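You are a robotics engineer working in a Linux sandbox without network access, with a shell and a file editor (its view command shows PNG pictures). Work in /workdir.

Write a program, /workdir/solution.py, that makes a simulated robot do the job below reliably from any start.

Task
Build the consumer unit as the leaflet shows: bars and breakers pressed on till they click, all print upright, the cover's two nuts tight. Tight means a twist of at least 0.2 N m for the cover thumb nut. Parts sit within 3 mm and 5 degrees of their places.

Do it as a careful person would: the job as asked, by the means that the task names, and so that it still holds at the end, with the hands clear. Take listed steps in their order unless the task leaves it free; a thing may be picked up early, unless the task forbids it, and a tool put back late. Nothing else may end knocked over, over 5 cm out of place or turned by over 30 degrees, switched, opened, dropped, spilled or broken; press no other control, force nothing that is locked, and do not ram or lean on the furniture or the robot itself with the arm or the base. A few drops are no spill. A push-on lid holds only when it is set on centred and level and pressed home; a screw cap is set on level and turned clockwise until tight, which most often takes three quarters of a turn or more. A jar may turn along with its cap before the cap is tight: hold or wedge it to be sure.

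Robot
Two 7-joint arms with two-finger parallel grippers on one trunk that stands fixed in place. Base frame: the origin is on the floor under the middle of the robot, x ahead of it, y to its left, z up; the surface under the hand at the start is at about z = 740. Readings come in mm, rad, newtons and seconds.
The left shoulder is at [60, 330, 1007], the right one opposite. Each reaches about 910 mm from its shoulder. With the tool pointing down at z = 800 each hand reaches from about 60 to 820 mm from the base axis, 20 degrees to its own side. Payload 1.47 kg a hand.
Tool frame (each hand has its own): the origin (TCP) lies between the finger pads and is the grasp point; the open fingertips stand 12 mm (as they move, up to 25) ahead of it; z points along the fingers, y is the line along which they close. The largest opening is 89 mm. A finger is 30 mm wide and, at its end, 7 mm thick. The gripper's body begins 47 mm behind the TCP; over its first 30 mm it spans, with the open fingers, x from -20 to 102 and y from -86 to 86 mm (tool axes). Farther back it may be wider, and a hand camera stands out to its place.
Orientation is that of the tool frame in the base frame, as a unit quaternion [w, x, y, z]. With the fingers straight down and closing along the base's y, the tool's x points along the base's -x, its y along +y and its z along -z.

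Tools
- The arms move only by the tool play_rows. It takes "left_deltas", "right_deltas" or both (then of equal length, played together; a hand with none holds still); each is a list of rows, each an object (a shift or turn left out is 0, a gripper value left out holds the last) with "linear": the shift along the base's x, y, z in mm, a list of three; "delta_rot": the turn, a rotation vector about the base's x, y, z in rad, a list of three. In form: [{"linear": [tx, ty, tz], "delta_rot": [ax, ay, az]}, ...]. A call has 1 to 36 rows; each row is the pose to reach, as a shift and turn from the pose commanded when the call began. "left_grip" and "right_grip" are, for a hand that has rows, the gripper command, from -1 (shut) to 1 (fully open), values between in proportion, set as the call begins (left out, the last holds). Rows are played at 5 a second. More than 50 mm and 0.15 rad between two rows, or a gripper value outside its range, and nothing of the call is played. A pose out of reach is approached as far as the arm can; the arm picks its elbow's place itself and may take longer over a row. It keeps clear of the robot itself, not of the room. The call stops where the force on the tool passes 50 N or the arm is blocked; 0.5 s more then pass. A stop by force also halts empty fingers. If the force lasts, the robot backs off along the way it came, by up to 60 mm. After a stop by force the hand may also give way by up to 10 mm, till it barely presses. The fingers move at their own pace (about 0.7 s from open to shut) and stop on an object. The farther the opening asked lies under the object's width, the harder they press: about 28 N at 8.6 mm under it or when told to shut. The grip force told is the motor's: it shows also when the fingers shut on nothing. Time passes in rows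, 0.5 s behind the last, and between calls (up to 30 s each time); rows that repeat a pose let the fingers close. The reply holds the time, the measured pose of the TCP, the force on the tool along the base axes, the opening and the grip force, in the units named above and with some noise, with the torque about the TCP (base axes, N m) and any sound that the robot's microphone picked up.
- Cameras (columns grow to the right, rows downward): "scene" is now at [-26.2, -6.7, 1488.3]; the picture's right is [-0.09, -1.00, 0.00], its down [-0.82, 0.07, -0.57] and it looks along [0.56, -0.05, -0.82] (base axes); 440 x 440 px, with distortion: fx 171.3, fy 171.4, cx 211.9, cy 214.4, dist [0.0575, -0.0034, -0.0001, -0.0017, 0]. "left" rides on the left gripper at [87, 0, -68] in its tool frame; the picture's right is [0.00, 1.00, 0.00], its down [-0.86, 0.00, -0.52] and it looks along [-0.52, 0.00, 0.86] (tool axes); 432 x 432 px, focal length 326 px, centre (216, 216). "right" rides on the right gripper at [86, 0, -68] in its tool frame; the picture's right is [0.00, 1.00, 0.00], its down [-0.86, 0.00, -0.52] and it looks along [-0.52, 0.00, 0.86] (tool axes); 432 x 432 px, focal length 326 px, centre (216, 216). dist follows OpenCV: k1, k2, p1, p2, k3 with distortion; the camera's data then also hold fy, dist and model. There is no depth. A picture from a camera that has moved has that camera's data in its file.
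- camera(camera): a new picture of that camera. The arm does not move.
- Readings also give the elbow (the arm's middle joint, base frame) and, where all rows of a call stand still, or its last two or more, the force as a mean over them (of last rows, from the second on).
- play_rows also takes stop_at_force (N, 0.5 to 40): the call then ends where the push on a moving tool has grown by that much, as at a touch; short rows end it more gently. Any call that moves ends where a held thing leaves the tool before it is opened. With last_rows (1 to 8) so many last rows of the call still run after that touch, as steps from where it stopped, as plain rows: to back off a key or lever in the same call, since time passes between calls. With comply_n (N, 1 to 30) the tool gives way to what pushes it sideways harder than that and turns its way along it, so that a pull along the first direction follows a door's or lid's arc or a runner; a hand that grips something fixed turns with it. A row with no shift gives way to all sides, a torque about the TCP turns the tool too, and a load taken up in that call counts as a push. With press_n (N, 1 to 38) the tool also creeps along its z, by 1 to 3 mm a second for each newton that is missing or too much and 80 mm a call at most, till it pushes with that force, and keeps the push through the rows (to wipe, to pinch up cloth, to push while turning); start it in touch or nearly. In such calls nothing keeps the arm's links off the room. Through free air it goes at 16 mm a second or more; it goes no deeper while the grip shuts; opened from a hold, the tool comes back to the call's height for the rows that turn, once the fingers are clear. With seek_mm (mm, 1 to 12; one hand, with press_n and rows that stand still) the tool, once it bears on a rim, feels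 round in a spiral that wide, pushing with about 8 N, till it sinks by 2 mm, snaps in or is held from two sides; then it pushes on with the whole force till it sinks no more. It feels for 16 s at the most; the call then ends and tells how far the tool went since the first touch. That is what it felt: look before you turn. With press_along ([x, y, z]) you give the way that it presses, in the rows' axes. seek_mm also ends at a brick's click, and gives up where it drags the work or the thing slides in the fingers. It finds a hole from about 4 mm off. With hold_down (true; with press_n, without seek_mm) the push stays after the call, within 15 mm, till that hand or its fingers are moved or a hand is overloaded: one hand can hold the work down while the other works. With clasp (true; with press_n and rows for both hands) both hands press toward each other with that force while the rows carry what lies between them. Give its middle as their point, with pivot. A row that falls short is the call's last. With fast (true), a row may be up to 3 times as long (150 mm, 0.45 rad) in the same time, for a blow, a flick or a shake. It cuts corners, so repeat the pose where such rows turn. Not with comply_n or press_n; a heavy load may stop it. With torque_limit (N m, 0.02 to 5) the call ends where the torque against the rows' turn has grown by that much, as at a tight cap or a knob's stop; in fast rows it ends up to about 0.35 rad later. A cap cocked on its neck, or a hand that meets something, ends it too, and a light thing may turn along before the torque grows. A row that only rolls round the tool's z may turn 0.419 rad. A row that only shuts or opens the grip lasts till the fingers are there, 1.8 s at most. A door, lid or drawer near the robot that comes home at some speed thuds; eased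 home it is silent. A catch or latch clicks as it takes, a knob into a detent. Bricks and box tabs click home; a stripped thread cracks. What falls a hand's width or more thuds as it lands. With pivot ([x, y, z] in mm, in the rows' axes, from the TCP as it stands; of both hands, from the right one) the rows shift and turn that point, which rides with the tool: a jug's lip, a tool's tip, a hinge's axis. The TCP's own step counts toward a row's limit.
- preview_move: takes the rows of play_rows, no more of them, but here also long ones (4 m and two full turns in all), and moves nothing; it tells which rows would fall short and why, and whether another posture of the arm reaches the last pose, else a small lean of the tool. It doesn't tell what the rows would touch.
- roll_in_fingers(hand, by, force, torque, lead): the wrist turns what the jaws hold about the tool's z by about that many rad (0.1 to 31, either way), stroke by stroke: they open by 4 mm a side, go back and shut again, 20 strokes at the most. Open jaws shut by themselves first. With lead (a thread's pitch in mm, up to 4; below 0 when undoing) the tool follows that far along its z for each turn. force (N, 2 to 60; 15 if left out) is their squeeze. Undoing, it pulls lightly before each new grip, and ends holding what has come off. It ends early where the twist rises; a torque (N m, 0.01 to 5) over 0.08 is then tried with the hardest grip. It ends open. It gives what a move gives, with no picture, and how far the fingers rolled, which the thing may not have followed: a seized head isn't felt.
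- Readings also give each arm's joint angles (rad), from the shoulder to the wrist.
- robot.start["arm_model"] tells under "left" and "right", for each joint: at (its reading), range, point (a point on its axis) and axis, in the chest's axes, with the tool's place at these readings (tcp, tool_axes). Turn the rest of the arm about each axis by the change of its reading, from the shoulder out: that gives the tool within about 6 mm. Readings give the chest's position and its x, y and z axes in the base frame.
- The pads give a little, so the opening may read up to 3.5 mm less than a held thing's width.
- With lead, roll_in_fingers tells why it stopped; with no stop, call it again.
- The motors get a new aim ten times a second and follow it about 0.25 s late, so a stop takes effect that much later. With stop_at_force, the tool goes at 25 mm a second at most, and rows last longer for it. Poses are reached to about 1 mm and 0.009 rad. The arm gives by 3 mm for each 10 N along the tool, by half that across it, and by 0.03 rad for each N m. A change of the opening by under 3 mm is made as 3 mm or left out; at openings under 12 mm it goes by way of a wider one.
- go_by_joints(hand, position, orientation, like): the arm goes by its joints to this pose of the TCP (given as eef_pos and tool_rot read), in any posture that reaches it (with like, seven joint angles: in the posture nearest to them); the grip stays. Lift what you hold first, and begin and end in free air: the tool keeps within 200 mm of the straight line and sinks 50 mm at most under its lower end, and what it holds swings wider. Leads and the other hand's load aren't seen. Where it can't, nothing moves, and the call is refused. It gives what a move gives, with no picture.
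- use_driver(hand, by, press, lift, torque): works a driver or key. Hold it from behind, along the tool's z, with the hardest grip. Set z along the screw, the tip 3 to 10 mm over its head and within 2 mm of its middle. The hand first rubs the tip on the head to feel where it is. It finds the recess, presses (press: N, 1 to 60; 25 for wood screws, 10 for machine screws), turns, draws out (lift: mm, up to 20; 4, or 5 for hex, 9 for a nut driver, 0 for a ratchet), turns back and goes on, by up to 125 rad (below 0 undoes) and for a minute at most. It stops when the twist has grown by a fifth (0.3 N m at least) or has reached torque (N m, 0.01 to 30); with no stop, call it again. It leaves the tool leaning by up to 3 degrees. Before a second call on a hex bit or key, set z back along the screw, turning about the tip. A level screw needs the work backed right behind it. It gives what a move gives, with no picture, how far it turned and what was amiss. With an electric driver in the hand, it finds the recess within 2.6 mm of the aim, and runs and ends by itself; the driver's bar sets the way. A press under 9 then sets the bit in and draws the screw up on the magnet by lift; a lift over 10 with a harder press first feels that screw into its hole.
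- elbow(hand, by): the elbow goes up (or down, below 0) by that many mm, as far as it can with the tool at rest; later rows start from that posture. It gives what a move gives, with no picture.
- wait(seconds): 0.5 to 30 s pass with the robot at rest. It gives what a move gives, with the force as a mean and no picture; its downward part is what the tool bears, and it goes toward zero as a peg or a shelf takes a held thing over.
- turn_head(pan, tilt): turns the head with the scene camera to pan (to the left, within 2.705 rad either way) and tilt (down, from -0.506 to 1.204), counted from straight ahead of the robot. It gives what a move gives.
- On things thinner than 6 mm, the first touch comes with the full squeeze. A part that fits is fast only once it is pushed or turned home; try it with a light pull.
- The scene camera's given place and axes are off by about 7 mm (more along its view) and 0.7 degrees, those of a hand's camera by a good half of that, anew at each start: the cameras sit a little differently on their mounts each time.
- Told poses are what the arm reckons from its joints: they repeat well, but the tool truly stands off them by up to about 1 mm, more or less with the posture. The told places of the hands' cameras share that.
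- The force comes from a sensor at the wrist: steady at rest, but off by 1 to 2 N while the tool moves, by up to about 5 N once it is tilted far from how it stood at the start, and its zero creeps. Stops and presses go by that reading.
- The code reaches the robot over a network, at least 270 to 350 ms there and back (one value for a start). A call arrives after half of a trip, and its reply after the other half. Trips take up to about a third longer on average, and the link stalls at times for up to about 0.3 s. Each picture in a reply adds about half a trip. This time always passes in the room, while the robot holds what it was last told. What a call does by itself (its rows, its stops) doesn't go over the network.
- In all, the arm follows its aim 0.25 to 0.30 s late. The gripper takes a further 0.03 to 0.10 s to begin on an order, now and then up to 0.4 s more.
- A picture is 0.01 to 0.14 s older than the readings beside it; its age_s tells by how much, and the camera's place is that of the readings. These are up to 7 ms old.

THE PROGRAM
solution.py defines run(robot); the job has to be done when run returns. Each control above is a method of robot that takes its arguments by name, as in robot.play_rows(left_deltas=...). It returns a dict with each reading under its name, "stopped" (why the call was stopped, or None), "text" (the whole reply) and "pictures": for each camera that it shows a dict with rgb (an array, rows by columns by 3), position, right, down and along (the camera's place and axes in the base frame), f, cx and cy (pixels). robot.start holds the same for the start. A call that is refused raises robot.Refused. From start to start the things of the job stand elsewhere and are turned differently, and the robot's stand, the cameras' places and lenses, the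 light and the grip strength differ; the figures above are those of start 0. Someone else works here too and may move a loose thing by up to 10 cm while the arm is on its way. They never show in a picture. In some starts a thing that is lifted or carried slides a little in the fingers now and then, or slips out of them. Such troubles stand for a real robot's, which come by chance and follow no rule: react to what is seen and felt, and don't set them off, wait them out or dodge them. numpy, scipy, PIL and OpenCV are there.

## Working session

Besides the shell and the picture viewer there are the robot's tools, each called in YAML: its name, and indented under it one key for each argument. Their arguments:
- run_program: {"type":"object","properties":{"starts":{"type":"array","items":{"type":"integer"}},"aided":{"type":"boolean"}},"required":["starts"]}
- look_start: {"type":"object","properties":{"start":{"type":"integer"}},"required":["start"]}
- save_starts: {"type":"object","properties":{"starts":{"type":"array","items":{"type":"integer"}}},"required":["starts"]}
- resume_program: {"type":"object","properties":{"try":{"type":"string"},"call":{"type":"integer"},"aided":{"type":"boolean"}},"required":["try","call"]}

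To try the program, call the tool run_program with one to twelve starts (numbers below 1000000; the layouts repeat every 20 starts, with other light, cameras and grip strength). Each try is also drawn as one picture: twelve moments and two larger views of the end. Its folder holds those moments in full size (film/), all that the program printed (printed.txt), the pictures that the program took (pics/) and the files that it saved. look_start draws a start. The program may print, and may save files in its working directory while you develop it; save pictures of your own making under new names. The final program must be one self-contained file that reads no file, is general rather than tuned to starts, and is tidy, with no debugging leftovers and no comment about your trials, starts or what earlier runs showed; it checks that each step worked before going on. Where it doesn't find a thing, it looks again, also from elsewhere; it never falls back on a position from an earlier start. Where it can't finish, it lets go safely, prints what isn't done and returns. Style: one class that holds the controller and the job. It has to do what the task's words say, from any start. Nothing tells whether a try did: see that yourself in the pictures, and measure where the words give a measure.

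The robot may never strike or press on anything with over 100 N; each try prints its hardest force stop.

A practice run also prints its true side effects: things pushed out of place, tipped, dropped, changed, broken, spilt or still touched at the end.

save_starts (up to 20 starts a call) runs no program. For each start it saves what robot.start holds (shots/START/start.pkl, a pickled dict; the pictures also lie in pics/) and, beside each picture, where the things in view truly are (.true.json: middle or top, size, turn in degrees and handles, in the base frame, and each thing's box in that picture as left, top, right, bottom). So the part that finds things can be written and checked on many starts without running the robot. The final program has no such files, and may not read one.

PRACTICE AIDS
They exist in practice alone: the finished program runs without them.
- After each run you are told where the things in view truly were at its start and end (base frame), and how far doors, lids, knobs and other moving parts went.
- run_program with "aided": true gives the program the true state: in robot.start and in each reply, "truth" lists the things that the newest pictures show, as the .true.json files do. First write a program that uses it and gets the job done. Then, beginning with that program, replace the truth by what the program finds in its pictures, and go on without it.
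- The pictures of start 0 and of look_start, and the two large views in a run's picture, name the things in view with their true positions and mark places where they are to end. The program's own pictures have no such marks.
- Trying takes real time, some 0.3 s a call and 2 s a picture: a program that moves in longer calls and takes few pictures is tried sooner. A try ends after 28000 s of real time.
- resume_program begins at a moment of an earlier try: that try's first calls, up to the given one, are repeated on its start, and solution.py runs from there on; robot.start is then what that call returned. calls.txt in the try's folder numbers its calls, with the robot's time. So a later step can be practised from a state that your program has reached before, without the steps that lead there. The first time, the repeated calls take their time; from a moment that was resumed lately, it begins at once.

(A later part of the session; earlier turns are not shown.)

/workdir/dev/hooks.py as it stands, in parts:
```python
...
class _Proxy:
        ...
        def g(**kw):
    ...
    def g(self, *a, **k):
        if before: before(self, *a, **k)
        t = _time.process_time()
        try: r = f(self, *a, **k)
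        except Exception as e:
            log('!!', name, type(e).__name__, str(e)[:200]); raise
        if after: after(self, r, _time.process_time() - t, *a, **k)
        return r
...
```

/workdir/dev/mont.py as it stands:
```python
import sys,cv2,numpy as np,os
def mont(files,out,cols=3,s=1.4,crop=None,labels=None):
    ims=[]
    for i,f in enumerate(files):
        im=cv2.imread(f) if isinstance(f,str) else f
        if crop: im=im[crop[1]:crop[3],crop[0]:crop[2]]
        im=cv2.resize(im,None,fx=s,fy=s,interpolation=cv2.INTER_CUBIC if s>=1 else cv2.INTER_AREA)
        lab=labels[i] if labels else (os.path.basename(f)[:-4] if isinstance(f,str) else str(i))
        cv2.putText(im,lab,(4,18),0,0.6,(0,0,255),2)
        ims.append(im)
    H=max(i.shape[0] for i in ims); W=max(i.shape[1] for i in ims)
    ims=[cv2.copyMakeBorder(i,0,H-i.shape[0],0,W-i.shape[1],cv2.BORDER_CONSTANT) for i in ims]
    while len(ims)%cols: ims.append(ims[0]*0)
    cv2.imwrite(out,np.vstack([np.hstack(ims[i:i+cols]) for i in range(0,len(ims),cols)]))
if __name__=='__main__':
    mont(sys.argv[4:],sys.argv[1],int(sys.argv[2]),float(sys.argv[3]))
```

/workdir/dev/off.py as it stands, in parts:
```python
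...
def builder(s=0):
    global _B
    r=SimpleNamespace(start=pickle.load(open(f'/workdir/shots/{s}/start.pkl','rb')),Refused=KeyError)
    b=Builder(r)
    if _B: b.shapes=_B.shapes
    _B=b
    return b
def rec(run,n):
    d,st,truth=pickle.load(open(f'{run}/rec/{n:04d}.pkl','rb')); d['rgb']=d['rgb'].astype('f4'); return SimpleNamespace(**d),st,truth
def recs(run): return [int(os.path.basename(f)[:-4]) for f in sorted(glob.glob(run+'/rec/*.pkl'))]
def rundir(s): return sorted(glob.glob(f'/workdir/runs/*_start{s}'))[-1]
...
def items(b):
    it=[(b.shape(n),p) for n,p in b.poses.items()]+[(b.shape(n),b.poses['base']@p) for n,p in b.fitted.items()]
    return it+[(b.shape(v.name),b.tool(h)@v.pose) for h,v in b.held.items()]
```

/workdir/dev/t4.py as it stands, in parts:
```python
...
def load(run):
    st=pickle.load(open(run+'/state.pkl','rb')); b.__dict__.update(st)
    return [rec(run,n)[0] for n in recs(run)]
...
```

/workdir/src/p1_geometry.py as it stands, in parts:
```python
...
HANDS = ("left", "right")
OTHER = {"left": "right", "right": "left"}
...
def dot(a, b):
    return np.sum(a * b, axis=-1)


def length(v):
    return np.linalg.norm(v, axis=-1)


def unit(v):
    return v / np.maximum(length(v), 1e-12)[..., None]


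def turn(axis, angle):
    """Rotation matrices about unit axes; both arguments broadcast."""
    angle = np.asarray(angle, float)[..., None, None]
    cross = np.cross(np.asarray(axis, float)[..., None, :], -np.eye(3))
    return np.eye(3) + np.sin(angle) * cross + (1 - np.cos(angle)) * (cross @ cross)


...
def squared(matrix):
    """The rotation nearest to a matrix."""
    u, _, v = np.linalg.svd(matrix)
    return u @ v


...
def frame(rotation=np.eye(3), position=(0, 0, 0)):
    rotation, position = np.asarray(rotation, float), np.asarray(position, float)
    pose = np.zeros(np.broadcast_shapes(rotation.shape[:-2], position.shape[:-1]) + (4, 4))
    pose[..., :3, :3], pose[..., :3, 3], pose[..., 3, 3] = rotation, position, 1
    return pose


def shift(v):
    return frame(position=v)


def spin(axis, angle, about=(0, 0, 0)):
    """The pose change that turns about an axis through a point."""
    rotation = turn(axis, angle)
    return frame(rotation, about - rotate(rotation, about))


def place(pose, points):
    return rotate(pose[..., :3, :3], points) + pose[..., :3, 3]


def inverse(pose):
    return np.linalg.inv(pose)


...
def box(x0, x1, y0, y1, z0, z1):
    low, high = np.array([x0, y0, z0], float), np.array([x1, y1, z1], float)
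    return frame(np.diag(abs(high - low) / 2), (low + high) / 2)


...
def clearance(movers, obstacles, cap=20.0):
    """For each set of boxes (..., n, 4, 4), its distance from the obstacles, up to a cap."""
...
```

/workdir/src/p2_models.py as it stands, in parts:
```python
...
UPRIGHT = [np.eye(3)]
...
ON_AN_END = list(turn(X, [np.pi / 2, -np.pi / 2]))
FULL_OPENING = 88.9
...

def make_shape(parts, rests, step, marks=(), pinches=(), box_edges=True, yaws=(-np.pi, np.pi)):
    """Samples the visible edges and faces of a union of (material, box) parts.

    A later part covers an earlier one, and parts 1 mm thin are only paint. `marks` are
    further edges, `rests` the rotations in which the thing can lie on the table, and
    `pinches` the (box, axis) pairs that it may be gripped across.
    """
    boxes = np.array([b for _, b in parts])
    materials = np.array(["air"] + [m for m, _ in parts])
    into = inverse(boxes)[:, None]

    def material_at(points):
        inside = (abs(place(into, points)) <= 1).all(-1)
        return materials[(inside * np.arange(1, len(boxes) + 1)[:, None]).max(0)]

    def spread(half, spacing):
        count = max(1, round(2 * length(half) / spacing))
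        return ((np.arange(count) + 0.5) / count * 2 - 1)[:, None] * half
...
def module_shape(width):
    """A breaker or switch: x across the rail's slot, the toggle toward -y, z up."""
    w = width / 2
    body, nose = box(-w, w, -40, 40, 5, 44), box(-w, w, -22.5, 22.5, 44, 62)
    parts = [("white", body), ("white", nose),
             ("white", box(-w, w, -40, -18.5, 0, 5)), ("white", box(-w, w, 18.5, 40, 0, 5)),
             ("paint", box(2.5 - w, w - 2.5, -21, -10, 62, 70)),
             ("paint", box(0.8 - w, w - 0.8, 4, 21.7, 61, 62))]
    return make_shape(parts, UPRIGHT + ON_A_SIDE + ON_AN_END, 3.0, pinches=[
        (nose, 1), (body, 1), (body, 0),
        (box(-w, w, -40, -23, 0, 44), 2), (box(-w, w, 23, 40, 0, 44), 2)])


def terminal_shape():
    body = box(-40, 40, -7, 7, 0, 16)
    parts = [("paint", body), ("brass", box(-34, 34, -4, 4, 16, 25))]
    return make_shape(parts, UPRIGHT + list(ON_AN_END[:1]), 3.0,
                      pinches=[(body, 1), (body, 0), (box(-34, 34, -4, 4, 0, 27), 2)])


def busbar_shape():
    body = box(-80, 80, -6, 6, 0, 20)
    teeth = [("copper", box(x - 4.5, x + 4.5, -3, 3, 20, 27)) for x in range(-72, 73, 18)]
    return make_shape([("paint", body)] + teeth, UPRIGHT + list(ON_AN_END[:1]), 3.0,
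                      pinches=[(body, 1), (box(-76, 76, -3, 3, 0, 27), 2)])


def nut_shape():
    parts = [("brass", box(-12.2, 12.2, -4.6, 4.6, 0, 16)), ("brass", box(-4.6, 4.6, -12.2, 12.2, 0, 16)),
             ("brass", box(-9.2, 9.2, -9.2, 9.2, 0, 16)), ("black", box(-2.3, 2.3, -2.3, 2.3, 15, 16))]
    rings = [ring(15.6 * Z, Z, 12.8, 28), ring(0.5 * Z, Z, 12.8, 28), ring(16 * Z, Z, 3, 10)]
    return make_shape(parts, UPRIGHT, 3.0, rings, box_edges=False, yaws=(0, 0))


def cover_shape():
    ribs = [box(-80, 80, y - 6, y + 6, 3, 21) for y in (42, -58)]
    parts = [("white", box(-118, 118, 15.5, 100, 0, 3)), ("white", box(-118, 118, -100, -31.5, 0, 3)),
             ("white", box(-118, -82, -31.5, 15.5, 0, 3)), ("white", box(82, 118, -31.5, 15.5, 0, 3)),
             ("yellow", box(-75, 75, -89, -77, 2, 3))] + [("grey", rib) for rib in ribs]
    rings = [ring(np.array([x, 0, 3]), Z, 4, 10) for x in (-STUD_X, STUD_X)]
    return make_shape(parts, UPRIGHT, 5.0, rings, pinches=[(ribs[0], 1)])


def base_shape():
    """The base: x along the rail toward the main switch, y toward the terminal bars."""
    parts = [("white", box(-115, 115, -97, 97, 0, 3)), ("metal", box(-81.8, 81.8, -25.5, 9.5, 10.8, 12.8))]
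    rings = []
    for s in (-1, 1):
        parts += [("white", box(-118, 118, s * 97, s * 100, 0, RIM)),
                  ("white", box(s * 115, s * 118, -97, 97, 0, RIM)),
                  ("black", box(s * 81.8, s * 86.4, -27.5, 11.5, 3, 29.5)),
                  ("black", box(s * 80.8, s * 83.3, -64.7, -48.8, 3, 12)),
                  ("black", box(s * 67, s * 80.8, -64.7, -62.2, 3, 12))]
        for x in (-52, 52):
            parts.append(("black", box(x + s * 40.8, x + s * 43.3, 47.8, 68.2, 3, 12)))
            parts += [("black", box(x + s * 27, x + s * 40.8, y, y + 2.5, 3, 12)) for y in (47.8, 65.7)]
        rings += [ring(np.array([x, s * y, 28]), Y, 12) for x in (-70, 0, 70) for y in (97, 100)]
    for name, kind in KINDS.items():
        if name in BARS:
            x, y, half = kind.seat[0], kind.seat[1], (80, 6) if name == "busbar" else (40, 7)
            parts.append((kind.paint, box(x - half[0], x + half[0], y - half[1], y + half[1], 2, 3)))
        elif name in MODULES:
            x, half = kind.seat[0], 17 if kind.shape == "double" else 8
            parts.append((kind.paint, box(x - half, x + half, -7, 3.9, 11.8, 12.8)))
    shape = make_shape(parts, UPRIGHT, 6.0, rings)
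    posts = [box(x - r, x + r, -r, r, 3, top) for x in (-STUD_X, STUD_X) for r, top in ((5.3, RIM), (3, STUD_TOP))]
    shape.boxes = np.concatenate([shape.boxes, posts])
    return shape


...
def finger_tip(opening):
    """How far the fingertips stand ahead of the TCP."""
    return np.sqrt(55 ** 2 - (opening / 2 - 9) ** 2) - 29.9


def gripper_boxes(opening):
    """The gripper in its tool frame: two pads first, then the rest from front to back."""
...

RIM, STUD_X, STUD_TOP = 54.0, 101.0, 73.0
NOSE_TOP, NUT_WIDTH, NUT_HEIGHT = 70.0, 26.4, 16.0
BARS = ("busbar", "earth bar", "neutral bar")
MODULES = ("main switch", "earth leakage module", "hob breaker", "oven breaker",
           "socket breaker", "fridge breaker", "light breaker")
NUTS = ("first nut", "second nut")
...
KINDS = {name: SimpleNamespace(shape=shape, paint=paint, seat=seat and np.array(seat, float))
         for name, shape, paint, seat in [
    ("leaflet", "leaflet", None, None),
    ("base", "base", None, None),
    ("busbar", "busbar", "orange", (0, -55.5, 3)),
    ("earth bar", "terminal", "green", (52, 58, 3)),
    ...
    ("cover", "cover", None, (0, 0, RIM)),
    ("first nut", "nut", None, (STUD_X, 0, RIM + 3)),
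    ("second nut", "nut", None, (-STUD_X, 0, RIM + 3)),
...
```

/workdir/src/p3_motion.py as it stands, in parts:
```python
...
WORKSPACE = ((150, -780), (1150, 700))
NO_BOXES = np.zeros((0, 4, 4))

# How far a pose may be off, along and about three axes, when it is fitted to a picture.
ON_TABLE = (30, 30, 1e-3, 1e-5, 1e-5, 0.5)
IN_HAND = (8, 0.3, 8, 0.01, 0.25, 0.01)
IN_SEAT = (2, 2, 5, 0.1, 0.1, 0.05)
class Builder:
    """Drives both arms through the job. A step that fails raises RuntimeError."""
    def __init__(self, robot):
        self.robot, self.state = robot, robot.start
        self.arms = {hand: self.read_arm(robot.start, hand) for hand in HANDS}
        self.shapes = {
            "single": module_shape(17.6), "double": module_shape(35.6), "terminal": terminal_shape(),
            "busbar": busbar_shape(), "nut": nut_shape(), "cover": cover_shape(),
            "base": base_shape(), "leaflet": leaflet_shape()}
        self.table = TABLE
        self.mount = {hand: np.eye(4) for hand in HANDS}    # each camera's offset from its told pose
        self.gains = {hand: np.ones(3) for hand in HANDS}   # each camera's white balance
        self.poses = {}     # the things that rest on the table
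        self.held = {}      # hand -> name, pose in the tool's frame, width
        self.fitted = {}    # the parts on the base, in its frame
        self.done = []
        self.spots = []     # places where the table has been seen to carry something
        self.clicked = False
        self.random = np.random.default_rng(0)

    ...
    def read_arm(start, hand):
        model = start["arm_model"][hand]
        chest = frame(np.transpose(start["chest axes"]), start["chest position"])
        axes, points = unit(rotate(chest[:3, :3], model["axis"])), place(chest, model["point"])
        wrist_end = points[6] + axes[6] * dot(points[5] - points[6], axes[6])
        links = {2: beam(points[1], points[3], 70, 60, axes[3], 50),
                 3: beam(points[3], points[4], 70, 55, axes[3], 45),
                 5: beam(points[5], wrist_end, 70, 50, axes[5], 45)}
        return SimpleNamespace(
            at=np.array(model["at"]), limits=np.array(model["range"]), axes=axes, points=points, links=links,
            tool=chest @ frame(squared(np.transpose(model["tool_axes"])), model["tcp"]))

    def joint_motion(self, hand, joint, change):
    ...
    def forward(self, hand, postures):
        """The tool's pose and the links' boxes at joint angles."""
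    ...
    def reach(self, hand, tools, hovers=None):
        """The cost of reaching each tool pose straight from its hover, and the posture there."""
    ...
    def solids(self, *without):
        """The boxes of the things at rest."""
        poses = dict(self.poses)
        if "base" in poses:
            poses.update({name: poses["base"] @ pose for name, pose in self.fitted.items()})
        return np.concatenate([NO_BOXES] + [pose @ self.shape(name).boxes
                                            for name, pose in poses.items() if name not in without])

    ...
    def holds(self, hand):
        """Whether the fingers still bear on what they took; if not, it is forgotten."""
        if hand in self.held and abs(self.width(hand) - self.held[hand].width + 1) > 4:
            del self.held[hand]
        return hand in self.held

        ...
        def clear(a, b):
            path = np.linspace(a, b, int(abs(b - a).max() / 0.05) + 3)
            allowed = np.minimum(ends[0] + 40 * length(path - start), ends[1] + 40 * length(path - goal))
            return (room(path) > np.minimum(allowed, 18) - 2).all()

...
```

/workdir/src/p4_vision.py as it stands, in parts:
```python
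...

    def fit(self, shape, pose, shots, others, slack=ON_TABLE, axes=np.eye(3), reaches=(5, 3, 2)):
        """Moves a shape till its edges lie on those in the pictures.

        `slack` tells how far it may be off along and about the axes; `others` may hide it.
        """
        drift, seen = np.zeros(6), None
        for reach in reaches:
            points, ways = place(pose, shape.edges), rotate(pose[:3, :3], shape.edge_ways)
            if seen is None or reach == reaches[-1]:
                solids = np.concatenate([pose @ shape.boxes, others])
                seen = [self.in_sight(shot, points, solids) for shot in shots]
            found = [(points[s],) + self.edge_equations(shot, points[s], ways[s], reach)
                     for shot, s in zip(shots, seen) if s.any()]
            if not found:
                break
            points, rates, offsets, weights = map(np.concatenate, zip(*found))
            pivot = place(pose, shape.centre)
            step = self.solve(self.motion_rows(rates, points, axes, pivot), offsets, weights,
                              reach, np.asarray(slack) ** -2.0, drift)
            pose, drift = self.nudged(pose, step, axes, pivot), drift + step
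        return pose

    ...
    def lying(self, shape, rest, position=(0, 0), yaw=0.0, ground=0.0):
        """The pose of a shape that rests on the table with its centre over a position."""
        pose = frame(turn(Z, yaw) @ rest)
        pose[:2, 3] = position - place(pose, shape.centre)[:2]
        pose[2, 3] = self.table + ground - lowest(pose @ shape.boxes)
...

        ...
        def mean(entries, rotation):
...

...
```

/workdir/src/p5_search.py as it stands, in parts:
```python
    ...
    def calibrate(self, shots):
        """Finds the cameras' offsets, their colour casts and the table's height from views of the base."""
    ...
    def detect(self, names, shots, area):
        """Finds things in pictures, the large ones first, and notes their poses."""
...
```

```bash
cd /workdir; python - <<'EOF'
p='/workdir/src/p2_models.py'; s=open(p).read()
s=s.replace('''def make_shape(parts, rests, step, marks=(), pinches=(), box_edges=True, yaws=(-np.pi, np.pi)):''',
'''def make_shape(parts, rests, step, marks=(), box_edges=True, **traits):''')
s=s.replace('''    A later part covers an earlier one, and parts 1 mm thin are only paint. `marks` are
    further edges, `rests` the rotations in which the thing can lie on the table, and
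    `pinches` the (box, axis) pairs that it may be gripped across.
''','''    A later part covers an earlier one, and parts 1 mm thin are only paint. `marks` are
    further edges and `rests` the rotations in which the thing can lie on the table.
    Its traits are: `pinches`, the (box, axis) pairs that it may be gripped across;
    `slides`, sideways offsets of the fingers there; `yaws`, the range in which it may be
    turned on the table; `twins`, in how many turns it fits its place; and `entry`, the
    height above its place from which it passes close by other things.
''')
s=s.replace('''    return SimpleNamespace(
        boxes=boxes[solid], rests=rests, pinches=pinches, yaws=yaws, box_edges=box_edges, grasps=None,
''','''    return SimpleNamespace(
        **{"slides": [0], "yaws": (-np.pi, np.pi), "twins": 1, **traits},
        boxes=boxes[solid], rests=rests, box_edges=box_edges, grasps=None,
''')
s=s.replace("ON_A_SIDE + ON_AN_END, 3.0, pinches=[","ON_A_SIDE + ON_AN_END, 3.0, entry=25, pinches=[")
s=s.replace('''    return make_shape(parts, UPRIGHT + list(ON_AN_END[:1]), 3.0,
''','''    return make_shape(parts, UPRIGHT + ON_AN_END[:1], 3.0, twins=2, entry=12,
''')
s=s.replace('''teeth, UPRIGHT + list(ON_AN_END[:1]), 3.0,
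''','''teeth, UPRIGHT + ON_AN_END[:1], 3.0, twins=2, entry=12,
''')
s=s.replace('''    return make_shape(parts, UPRIGHT, 3.0, rings, box_edges=False, yaws=(0, 0))''',
'''    across = box(-NUT_WIDTH / 2, NUT_WIDTH / 2, -1.5, 1.5, 5.5, NUT_HEIGHT)
    return make_shape(parts, UPRIGHT, 3.0, rings, box_edges=False, yaws=(0, 0), twins=8, entry=11, slides=[-10, 0, 10],
                      pinches=[(spin(Z, k * np.pi / 8) @ across, 0) for k in range(8)])''')
s=s.replace("rings, pinches=[(ribs[0], 1)])","rings, entry=28, pinches=[(ribs[0], 1)])")
s=s.replace('("metal", box(-81.8, 81.8, -25.5, 9.5, 10.8, 12.8))','("metal", box(-81.8, 81.8, -25.5, 9.5, 11.2, 12.3))')
s=s.replace("-64.7, -48.8, 3, 12))","-64.7, -48.8, 3, 11.7))").replace("-64.7, -62.2, 3, 12))","-64.7, -62.2, 3, 11.7))")
s=s.replace("47.8, 68.2, 3, 12))","47.8, 68.2, 3, 11.7))").replace("y + 2.5, 3, 12))","y + 2.5, 3, 11.7))")
s=s.replace("for y in (97, 100)]","for y in (97, 100.4)]")
s=s.replace("y - half[1], y + half[1], 2, 3))","y - half[1], y + half[1], 2.3, 3.3))")
s=s.replace("box(x - half, x + half, -7, 3.9, 11.8, 12.8)","box(x - half, x + half, -6.7, 3.9, 12, 13)")
s=s.replace("** 2) - 29.9","** 2) - 29.2")
s=s.replace('''RIM, STUD_X, STUD_TOP = ''','''def make_grasps(shape):
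    """Tool poses in a shape's frame at which the pads bear well on one of its pinches.

    Grasps of one group differ only a little in where they take hold.
    """
    def grid(u, v, inset, spacing, most):
        rows = []
        for half in (u, v):
            span = max(length(half) - inset, 0)
            count = min(2 * round(span / spacing) + 1, most)
            rows.append(np.linspace(-span, span, count)[:, None] * unit(half) * (count > 1))
        return (rows[0][:, None] + rows[1]).reshape(-1, 3)

    found, turns = [], np.arange(24) * np.pi / 12
    for b, k in shape.pinches:
        closing, u, v = np.roll(b[:3, :3].T, -k, axis=0)
        width, area = 2 * length(closing), 4 * length(u) * length(v)
        tips, spots = b[:3, 3] + grid(u, v, 1.5, 3.7, 15), b[:3, 3] + grid(u, v, 0.8, 1.6, 61)
        boxes = gripper_boxes(width + 0.6)
        for y, angle, slide in itertools.product((unit(closing), -unit(closing)), turns, shape.slides):
            z = turn(y, angle) @ unit(u)
            axes = np.stack([np.cross(y, z), y, z], 1)
            tools = frame(axes, tips + slide * axes[:, 0] - finger_tip(width) * z)
            local = (spots - tips[:, None]) @ axes
            on_pad = (abs(local[..., 0] - slide) < 15) & (local[..., 2] < 0) & (local[..., 2] > -36)
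            bearing = np.minimum(on_pad.mean(1) * area / min(area, 260), 1)
            keep = bearing > 0.4
            keep[keep] = ((clearance(tools[keep, None] @ boxes[:2], shape.boxes, 1) > 0.1)
                          & (clearance(tools[keep, None] @ boxes[2:], shape.boxes, 3) > 2))
            contacts = on_pad[keep] @ spots / on_pad[keep].sum(1)[:, None]
            lever = length(np.cross(contacts - shape.centre, y))
            costs = 2 * (1 - bearing[keep]) ** 2 + (lever / 45) ** 2 + (abs(slide) / 20) ** 2
            groups = 1000 * len(found) + np.round(contacts / 28) @ (100, 10, 1)
            found.append((tools[keep], np.full(keep.sum(), width), contacts, costs, groups))
    fields = ("tools", "widths", "contacts", "costs", "groups")
    return SimpleNamespace(**dict(zip(fields, map(np.concatenate, zip(*found)))))


def subset(grasps, index):
    return SimpleNamespace(**{field: values[[index]] for field, values in vars(grasps).items()})


RIM, STUD_X, STUD_TOP = ''')
s=s.replace("NOSE_TOP, NUT_WIDTH, NUT_HEIGHT = 70.0, 26.4, 16.0","NOSE_TOP, THREAD_TOP, NUT_WIDTH, NUT_HEIGHT = 69.8, 65.0, 26.4, 16.0")
s=s.replace("0, RIM + 3))","0, THREAD_TOP))")
open(p,'w').write(s)
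p='/workdir/src/p4_vision.py'; s=open(p).read()
s=s.replace("axes=np.eye(3), reaches=(5, 3, 2)):","axes=np.eye(3), reaches=(5, 3, 2), about=None):")
s=s.replace("pivot = place(pose, shape.centre)","pivot = place(pose, shape.centre if about is None else about)")
open(p,'w').write(s)
p='/workdir/src/p3_motion.py'; s=open(p).read()
s=s.replace("# hand -> name, pose in the tool's frame, width","# hand -> name, pose in the tool's frame, grasp")
s=s.replace("self.held[hand].width + 1","self.held[hand].grasp.widths[0] + 1")
s=s.replace("NO_BOXES = np.zeros((0, 4, 4))\n","""NO_BOXES = np.zeros((0, 4, 4))
STAND_OFF = 76.0      # from this far back, the camera looks straight at what is to be gripped
CARRY_HEIGHT = 92.0   # above the table, this clears everything but the leaflet
HAND_OVER_COST = 2.5
""")
open(p,'w').write(s)
EOF
cat > src/p6_plan.py <<'EOF'

    # ------------------------------------------------------------ choosing grasps

    def grasps(self, name):
        shape = self.shape(name)
        shape.grasps = shape.grasps or make_grasps(shape)
        return shape.grasps

    def held_grasp(self, hand):
        """The grasp in which a hand really has its part."""
        held = self.held[hand]
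        return SimpleNamespace(**{**vars(held.grasp), "tools": inverse(held.pose)[None]})

    def seats(self, name):
        """The poses, in the base's frame, in which a part fits its place."""
        twins = self.shape(name).twins
        return frame(turn(Z, np.arange(twins) * 2 * np.pi / twins), KINDS[name].seat)

    @staticmethod
    def over_seat(name, tools):
        return shift(max(CARRY_HEIGHT - KINDS[name].seat[2], 45) * Z) @ tools

    @staticmethod
    def stood_off(tools):
        return tools @ shift(-STAND_OFF * Z)

    @staticmethod
    def finger_room(tools, widths, gap, obstacles, cap=5.0):
        """How far the gripper stays from obstacles, both gripping and opened by a gap a side."""
        room = np.zeros(len(tools))
        for width in np.unique(widths):
            boxes = np.concatenate([gripper_boxes(width)[:2], gripper_boxes(min(width + 2 * gap, FULL_OPENING))])
            room[widths == width] = clearance(tools[widths == width, None] @ boxes, obstacles, cap)
        return room

    def hold_costs(self, name, grasps, pose, seating=False):
        """What speaks against each grasp on a thing at a pose: a leaning tool and want of room."""
        tools = pose @ grasps.tools
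        lean = 1 + tools[:, 2, 2]
        cost = np.where(lean < 0.55, grasps.costs + (14 if seating else 3) * lean, np.inf)
        if seating:
            off_centre = dot(grasps.contacts, np.cross(grasps.tools[:, :3, 1], Z))
            cost += (off_centre / 8) ** 2
        usable = np.isfinite(cost)
        room = self.finger_room(tools[usable], grasps.widths[usable], 2.5, self.obstacles(name))
        needed = 0.8 if len(tools) > 1 else -0.5
        cost[usable] += np.where(room > needed, ((5 - room) / 4) ** 2, np.inf)
        return cost

    def with_reach(self, hand, grasps, pose, cost, hover):
        """Keeps the best grasp of each group and adds what it costs a hand to get there."""
        order = np.argsort(cost)[:np.isfinite(cost).sum()]
        leaders = order[np.unique(grasps.groups[order], return_index=True)[1]]
        tools, total = pose @ grasps.tools[leaders], np.full(len(cost), np.inf)
        total[leaders] = cost[leaders] + self.reach(hand, tools, hover(tools))[0]
        return total

    def seat_costs(self, hand, name, grasps, before=0.0):
        """For each of a part's seats and each grasp, what it costs a hand to put the part there."""
        costs = []
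        for seat in self.poses["base"] @ self.seats(name):
            cost = before + self.hold_costs(name, grasps, seat, seating=True)
            costs.append(self.with_reach(hand, grasps, seat, cost, functools.partial(self.over_seat, name)))
        return np.array(costs)

    def plan_meeting(self, name, grips):
        """The cost of, and a pose for, a thing in the air that both hands hold at given tool poses."""
        left, right = (place(grips[hand], -200 * Z) for hand in HANDS)
        middle = (grips["left"][:3, 3] + grips["right"][:3, 3]) / 2
        across = unit(left - right)
        ahead = unit(np.cross(across, left + right - 2 * middle) + 1e-6)
        own = frame(squared(np.stack([ahead, across, np.cross(ahead, across)], 1)), middle)
        attitudes = [turn(Z, yaw) @ turn(X, roll) @ turn(Y, pitch)
                     for yaw, roll, pitch in itertools.product((-0.5, 0, 0.5), (-0.35, 0, 0.35), (0, -0.5))]
        spots = np.array(list(itertools.product((380, 480), (-100, 30, 160), [self.table + 170])))
        poses = (frame(np.array(attitudes)[:, None], spots) @ inverse(own)).reshape(-1, 4, 4)
        beside_base = abs(place(inverse(self.poses["base"]), place(poses, middle))[:, :2]) - (118, 100)
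        cost = 0.02 * np.clip(70 - beside_base.max(1), 0, 100)
        obstacles, arms = self.obstacles(name), {}
        for hand in HANDS:
            tools = poses @ grips[hand]
            cost[clearance(tools[:, None] @ gripper_boxes(FULL_OPENING), obstacles, 25) < 25] = np.inf
            extra, postures = self.reach(hand, tools, self.stood_off(tools))
            cost, arms[hand] = cost + 0.5 * extra, self.forward(hand, postures)[1]
        for best in np.argsort(cost)[:10]:
            if np.isfinite(cost[best]) and clearance(arms["left"][best], arms["right"][best]) > 15:
                return cost[best], poses[best]
        return np.inf, None

    def plan_hand_over(self, giver, name, grasps, costs):
        """The best way to pass a part on for seating: cost, the giver's grasp, the taker's, the part's pose."""
        taker, finals, pairs = OTHER[giver], self.grasps(name), []
        firsts = np.argsort(costs)[:min(np.isfinite(costs).sum(), 60)]
        seating = self.seat_costs(taker, name, finals).min(0) if len(firsts) else np.zeros(0)
        for final in np.argsort(seating)[:min(np.isfinite(seating).sum(), 10)]:
            boxes = gripper_boxes(min(finals.widths[final] + 12, FULL_OPENING))
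            boxes = np.concatenate([finals.tools[final] @ shift(-back * Z) @ boxes for back in (0, 35)])
            room = np.minimum(*(self.finger_room(grasps.tools[firsts] @ shift(-back * Z), grasps.widths[firsts],
                                                 5, boxes, 15) for back in (0, 35)))
            total = costs[firsts] + seating[final] + np.where(room > 3, ((15 - room) / 10) ** 2, np.inf)
            pairs += [(total[k], firsts[k], final) for k in np.argsort(total)[:2] if np.isfinite(total[k])]
        best = np.inf, None, None, None
        for cost, first, final in sorted(pairs)[:8]:
            if cost + HAND_OVER_COST + 0.3 < best[0]:
                extra, pose = self.plan_meeting(name, {giver: grasps.tools[first], taker: finals.tools[final]})
                if cost + HAND_OVER_COST + extra < best[0]:
                    best = cost + HAND_OVER_COST + extra, first, subset(finals, final), pose
        return best

    def plan_pick(self, name):
        """The hand and the grasp with which to take a part off the table.

        It goes to its place in that grasp, or after a hand-over, or else to a handier spot.
        """
        grasps, pose, plans = self.grasps(name), self.poses[name], []
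        picking = self.hold_costs(name, grasps, pose)
        for hand in HANDS:
            alone = self.with_reach(hand, grasps, pose, picking, self.stood_off)
            if np.isfinite(alone.min()):
                plans.append((alone.min() + 50, hand, alone.argmin()))
                for cost in self.seat_costs(hand, name, grasps, picking):
                    cost = self.with_reach(hand, grasps, pose, cost, self.stood_off)
                    plans.append((cost.min(), hand, cost.argmin()))
                if name in BARS + MODULES and min(plans)[0] > alone.min() + HAND_OVER_COST + 1:
                    cost, first = self.plan_hand_over(hand, name, grasps, alone)[:2]
                    plans.append((cost, hand, first or 0))
        if not plans:
            raise RuntimeError("no hand can get a hold of it")
        _, hand, index = min(plans)
        return hand, subset(grasps, index)

    def plan_put_down(self, hand):
        """A pose on bare table for what a hand holds, as handy for both hands as can be."""
        held, spots = self.held[hand], np.array(self.spots)
        shape, grasp = self.shape(held.name), self.held_grasp(hand)
        spots = np.unique(np.round((spots[:, None] + spots).reshape(-1, 2) / 60), axis=0) * 30
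        rests = np.array([self.lying(shape, rest, yaw=yaw) for rest in shape.rests for yaw in np.arange(8) * np.pi / 4])
        rests = rests[(rests @ grasp.tools)[:, 2, 2] < -0.45]
        poses = (shift(np.pad(spots, ((0, 0), (0, 1))))[:, None] @ rests).reshape(-1, 4, 4)
        tools, centres = poses @ grasp.tools, place(poses, shape.centre)
        room = clearance(poses[:, None] @ shape.boxes, self.solids(), 40)
        farthest = np.max([length(centres - self.arms[h].points[0]) for h in HANDS], 0)
        cost = np.where(room > 8, (40 - room) / 10 + abs(farthest - 620) / 50 + 3 * (poses[:, 2, 2] < 0.5)
                        + 3 * tools[:, 2, 2] + np.maximum(380 - centres[:, 0], 0) / 30, np.inf)
        best = np.argsort(cost)[:min(np.isfinite(cost).sum(), 400)]
        best = best[self.finger_room(tools[best], grasp.widths.repeat(len(best)), 4, self.obstacles()) > -0.5]
        cost = cost[best] + self.reach(hand, tools[best], shift(CARRY_HEIGHT * Z) @ tools[best])[0]
        if not np.isfinite(cost).any():
            raise RuntimeError("there is no place to put it down")
        return poses[best[cost.argmin()]]
EOF
cat > dev/t5.py <<'EOF'
from off import *
b=builder()
for n in ('busbar','earth bar','main switch','hob breaker','cover','first nut'):
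    t=time.time(); g=b.grasps(n); print(n,len(g.costs),len(np.unique(g.groups)),'%.1f'%(time.time()-t),end='; ')
print()
ph=Builder.plan_hand_over; last={}
def w(self,giver,*a):
    r=ph(self,giver,*a); last[giver]=r; return r
Builder.plan_hand_over=w
for s in map(int,sys.argv[1:]):
    run=rundir(s); n=recs(run)[-1]
    if os.path.exists(run+'/state.pkl'): b.__dict__.update(pickle.load(open(run+'/state.pkl','rb')))
    else:
        b.__dict__.update(rec(run,n)[1]); shots=[rec(run,k)[0] for k in recs(run)]; b.calibrate(shots); b.detect([n for n in KINDS if n!='base'],shots[:8],WORKSPACE)
    print('start',s)
    for name in BARS+MODULES+('cover',)+NUTS:
        t=time.time(); last.clear()
        try: h,g=b.plan_pick(name)
        except RuntimeError as e: print(name,e); continue
        T=b.poses[name]@g.tools[0]; d=b.seat_costs(h,name,g).min()
        o='  %-12s %s w%.0f lean%3.0f tip%s direct %.1f'%(name[:12],h[0],g.widths[0],np.degrees(np.arccos(np.clip(-T[2,2],-1,1))),place(g.tools[0],finger_tip(g.widths[0])*Z).round(0),d)
        if h in last and last[h][3] is not None:
            c,f,g2,p=last[h]; o+=' | HO %.1f w%.0f lean%.0f tip%s at %s'%(c,g2.widths[0],np.degrees(np.arccos(-g2.tools[0,2,2].clip(-1,1))),place(g2.tools[0],finger_tip(g2.widths[0])*Z).round(0),p[:3,3].round(0))
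        print(o,'t%.1f'%(time.time()-t))
        del b.poses[name]; b.fitted[name]=b.seats(name)[0]
EOF
cd dev; python t5.py 40 53
```

```text
busbar 2160 438 0.1; earth bar 3886 288 0.1; main switch 8098 338 0.6; hob breaker 5968 314 0.5; cover 546 138 0.1; first nut 2208 1104 0.4; 
start 40
busbar no hand can get a hold of it
  earth bar    l w80 lean 15 tip[0. 0. 2.] direct inf | HO 4.0 w14 lean0 tip[0. 0. 8.] at [480. 159. 887.] t0.7
  neutral bar  l w80 lean  0 tip[0. 0. 2.] direct inf | HO 4.0 w14 lean0 tip[0. 0. 8.] at [480. 161. 889.] t1.1
  main switch  l w80 lean 30 tip[-4.  0. 14.] direct inf | HO 4.7 w45 lean0 tip[ 0.  0. 46.] at [504. 183. 890.] t1.2
  earth leakag r w80 lean  0 tip[-12.   0.   6.] direct inf | HO 3.9 w45 lean0 tip[-4.  0. 46.] at [490. 142. 876.] t1.7
  hob breaker  r w80 lean  0 tip[-4.  0.  6.] direct inf | HO 4.5 w45 lean0 tip[-7.  0. 46.] at [463. 129. 893.] t1.3
  oven breaker l w80 lean 15 tip[ 0.  0. 10.] direct inf | HO 5.5 w45 lean0 tip[-7.  0. 46.] at [497. 191. 895.] t1.3
  socket break r w80 lean  0 tip[-4.  0.  6.] direct inf | HO 4.6 w45 lean0 tip[-7.  0. 46.] at [488. 145. 874.] t1.0
  fridge break r w80 lean  0 tip[-4.  0.  6.] direct inf | HO 4.5 w45 lean0 tip[-7.  0. 46.] at [463. 129. 893.] t1.5
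  light breake l w80 lean 15 tip[ 0.  0. 28.] direct inf | HO 5.6 w45 lean0 tip[-7.  0. 46.] at [487. 172. 859.] t1.3
  cover        r w12 lean  0 tip[ 0. 42.  8.] direct 0.2 t0.4
  first nut    r w26 lean  0 tip[0. 0. 7.] direct 0.2 t2.5
  second nut   r w26 lean  0 tip[0. 0. 7.] direct 0.2 t2.8
start 53
busbar no hand can get a hold of it
  earth bar    l w80 lean 15 tip[ 0.  0. 14.] direct inf | HO 4.0 w14 lean0 tip[0. 0. 8.] at [477. -95. 886.] t0.9
  neutral bar  l w80 lean  0 tip[0. 0. 2.] direct inf | HO 3.8 w14 lean0 tip[0. 0. 8.] at [480. -99. 890.] t1.3
  main switch  l w80 lean 15 tip[12.  0. 21.] direct inf | HO 5.6 w45 lean0 tip[ 0.  0. 46.] at [482. 163. 860.] t1.3
  earth leakag l w80 lean  0 tip[-12.   0.   6.] direct inf | HO 3.9 w45 lean0 tip[-4.  0. 46.] at [397. 192. 897.] t1.3
  hob breaker  l w80 lean  0 tip[-4.  0.  6.] direct inf | HO 4.6 w45 lean0 tip[-7.  0. 46.] at [488. 175. 875.] t0.8
  oven breaker l w44 lean 45 tip[ 7. 24. 22.] direct inf | HO 8.6 w80 lean30 tip[-7.  0. 17.] at [ 486. -110.  877.] t0.6
  socket break l w80 lean  0 tip[-4.  0.  6.] direct inf | HO 4.6 w45 lean0 tip[-7.  0. 46.] at [488. 175. 875.] t0.6
  fridge break l w80 lean  0 tip[-4.  0.  6.] direct inf | HO 4.6 w45 lean0 tip[-7.  0. 46.] at [488. 175. 875.] t0.9
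  light breake l w80 lean  0 tip[-4.  0.  6.] direct inf | HO 4.6 w45 lean0 tip[-7.  0. 46.] at [488. 175. 875.] t0.9
  cover        r w12 lean  0 tip[ 0. 42.  4.] direct 0.2 t0.3
  first nut    r w26 lean  0 tip[0. 0. 7.] direct 0.3 t2.5
  second nut   r w26 lean 15 tip[0. 0. 7.] direct 0.7 t2.0
```

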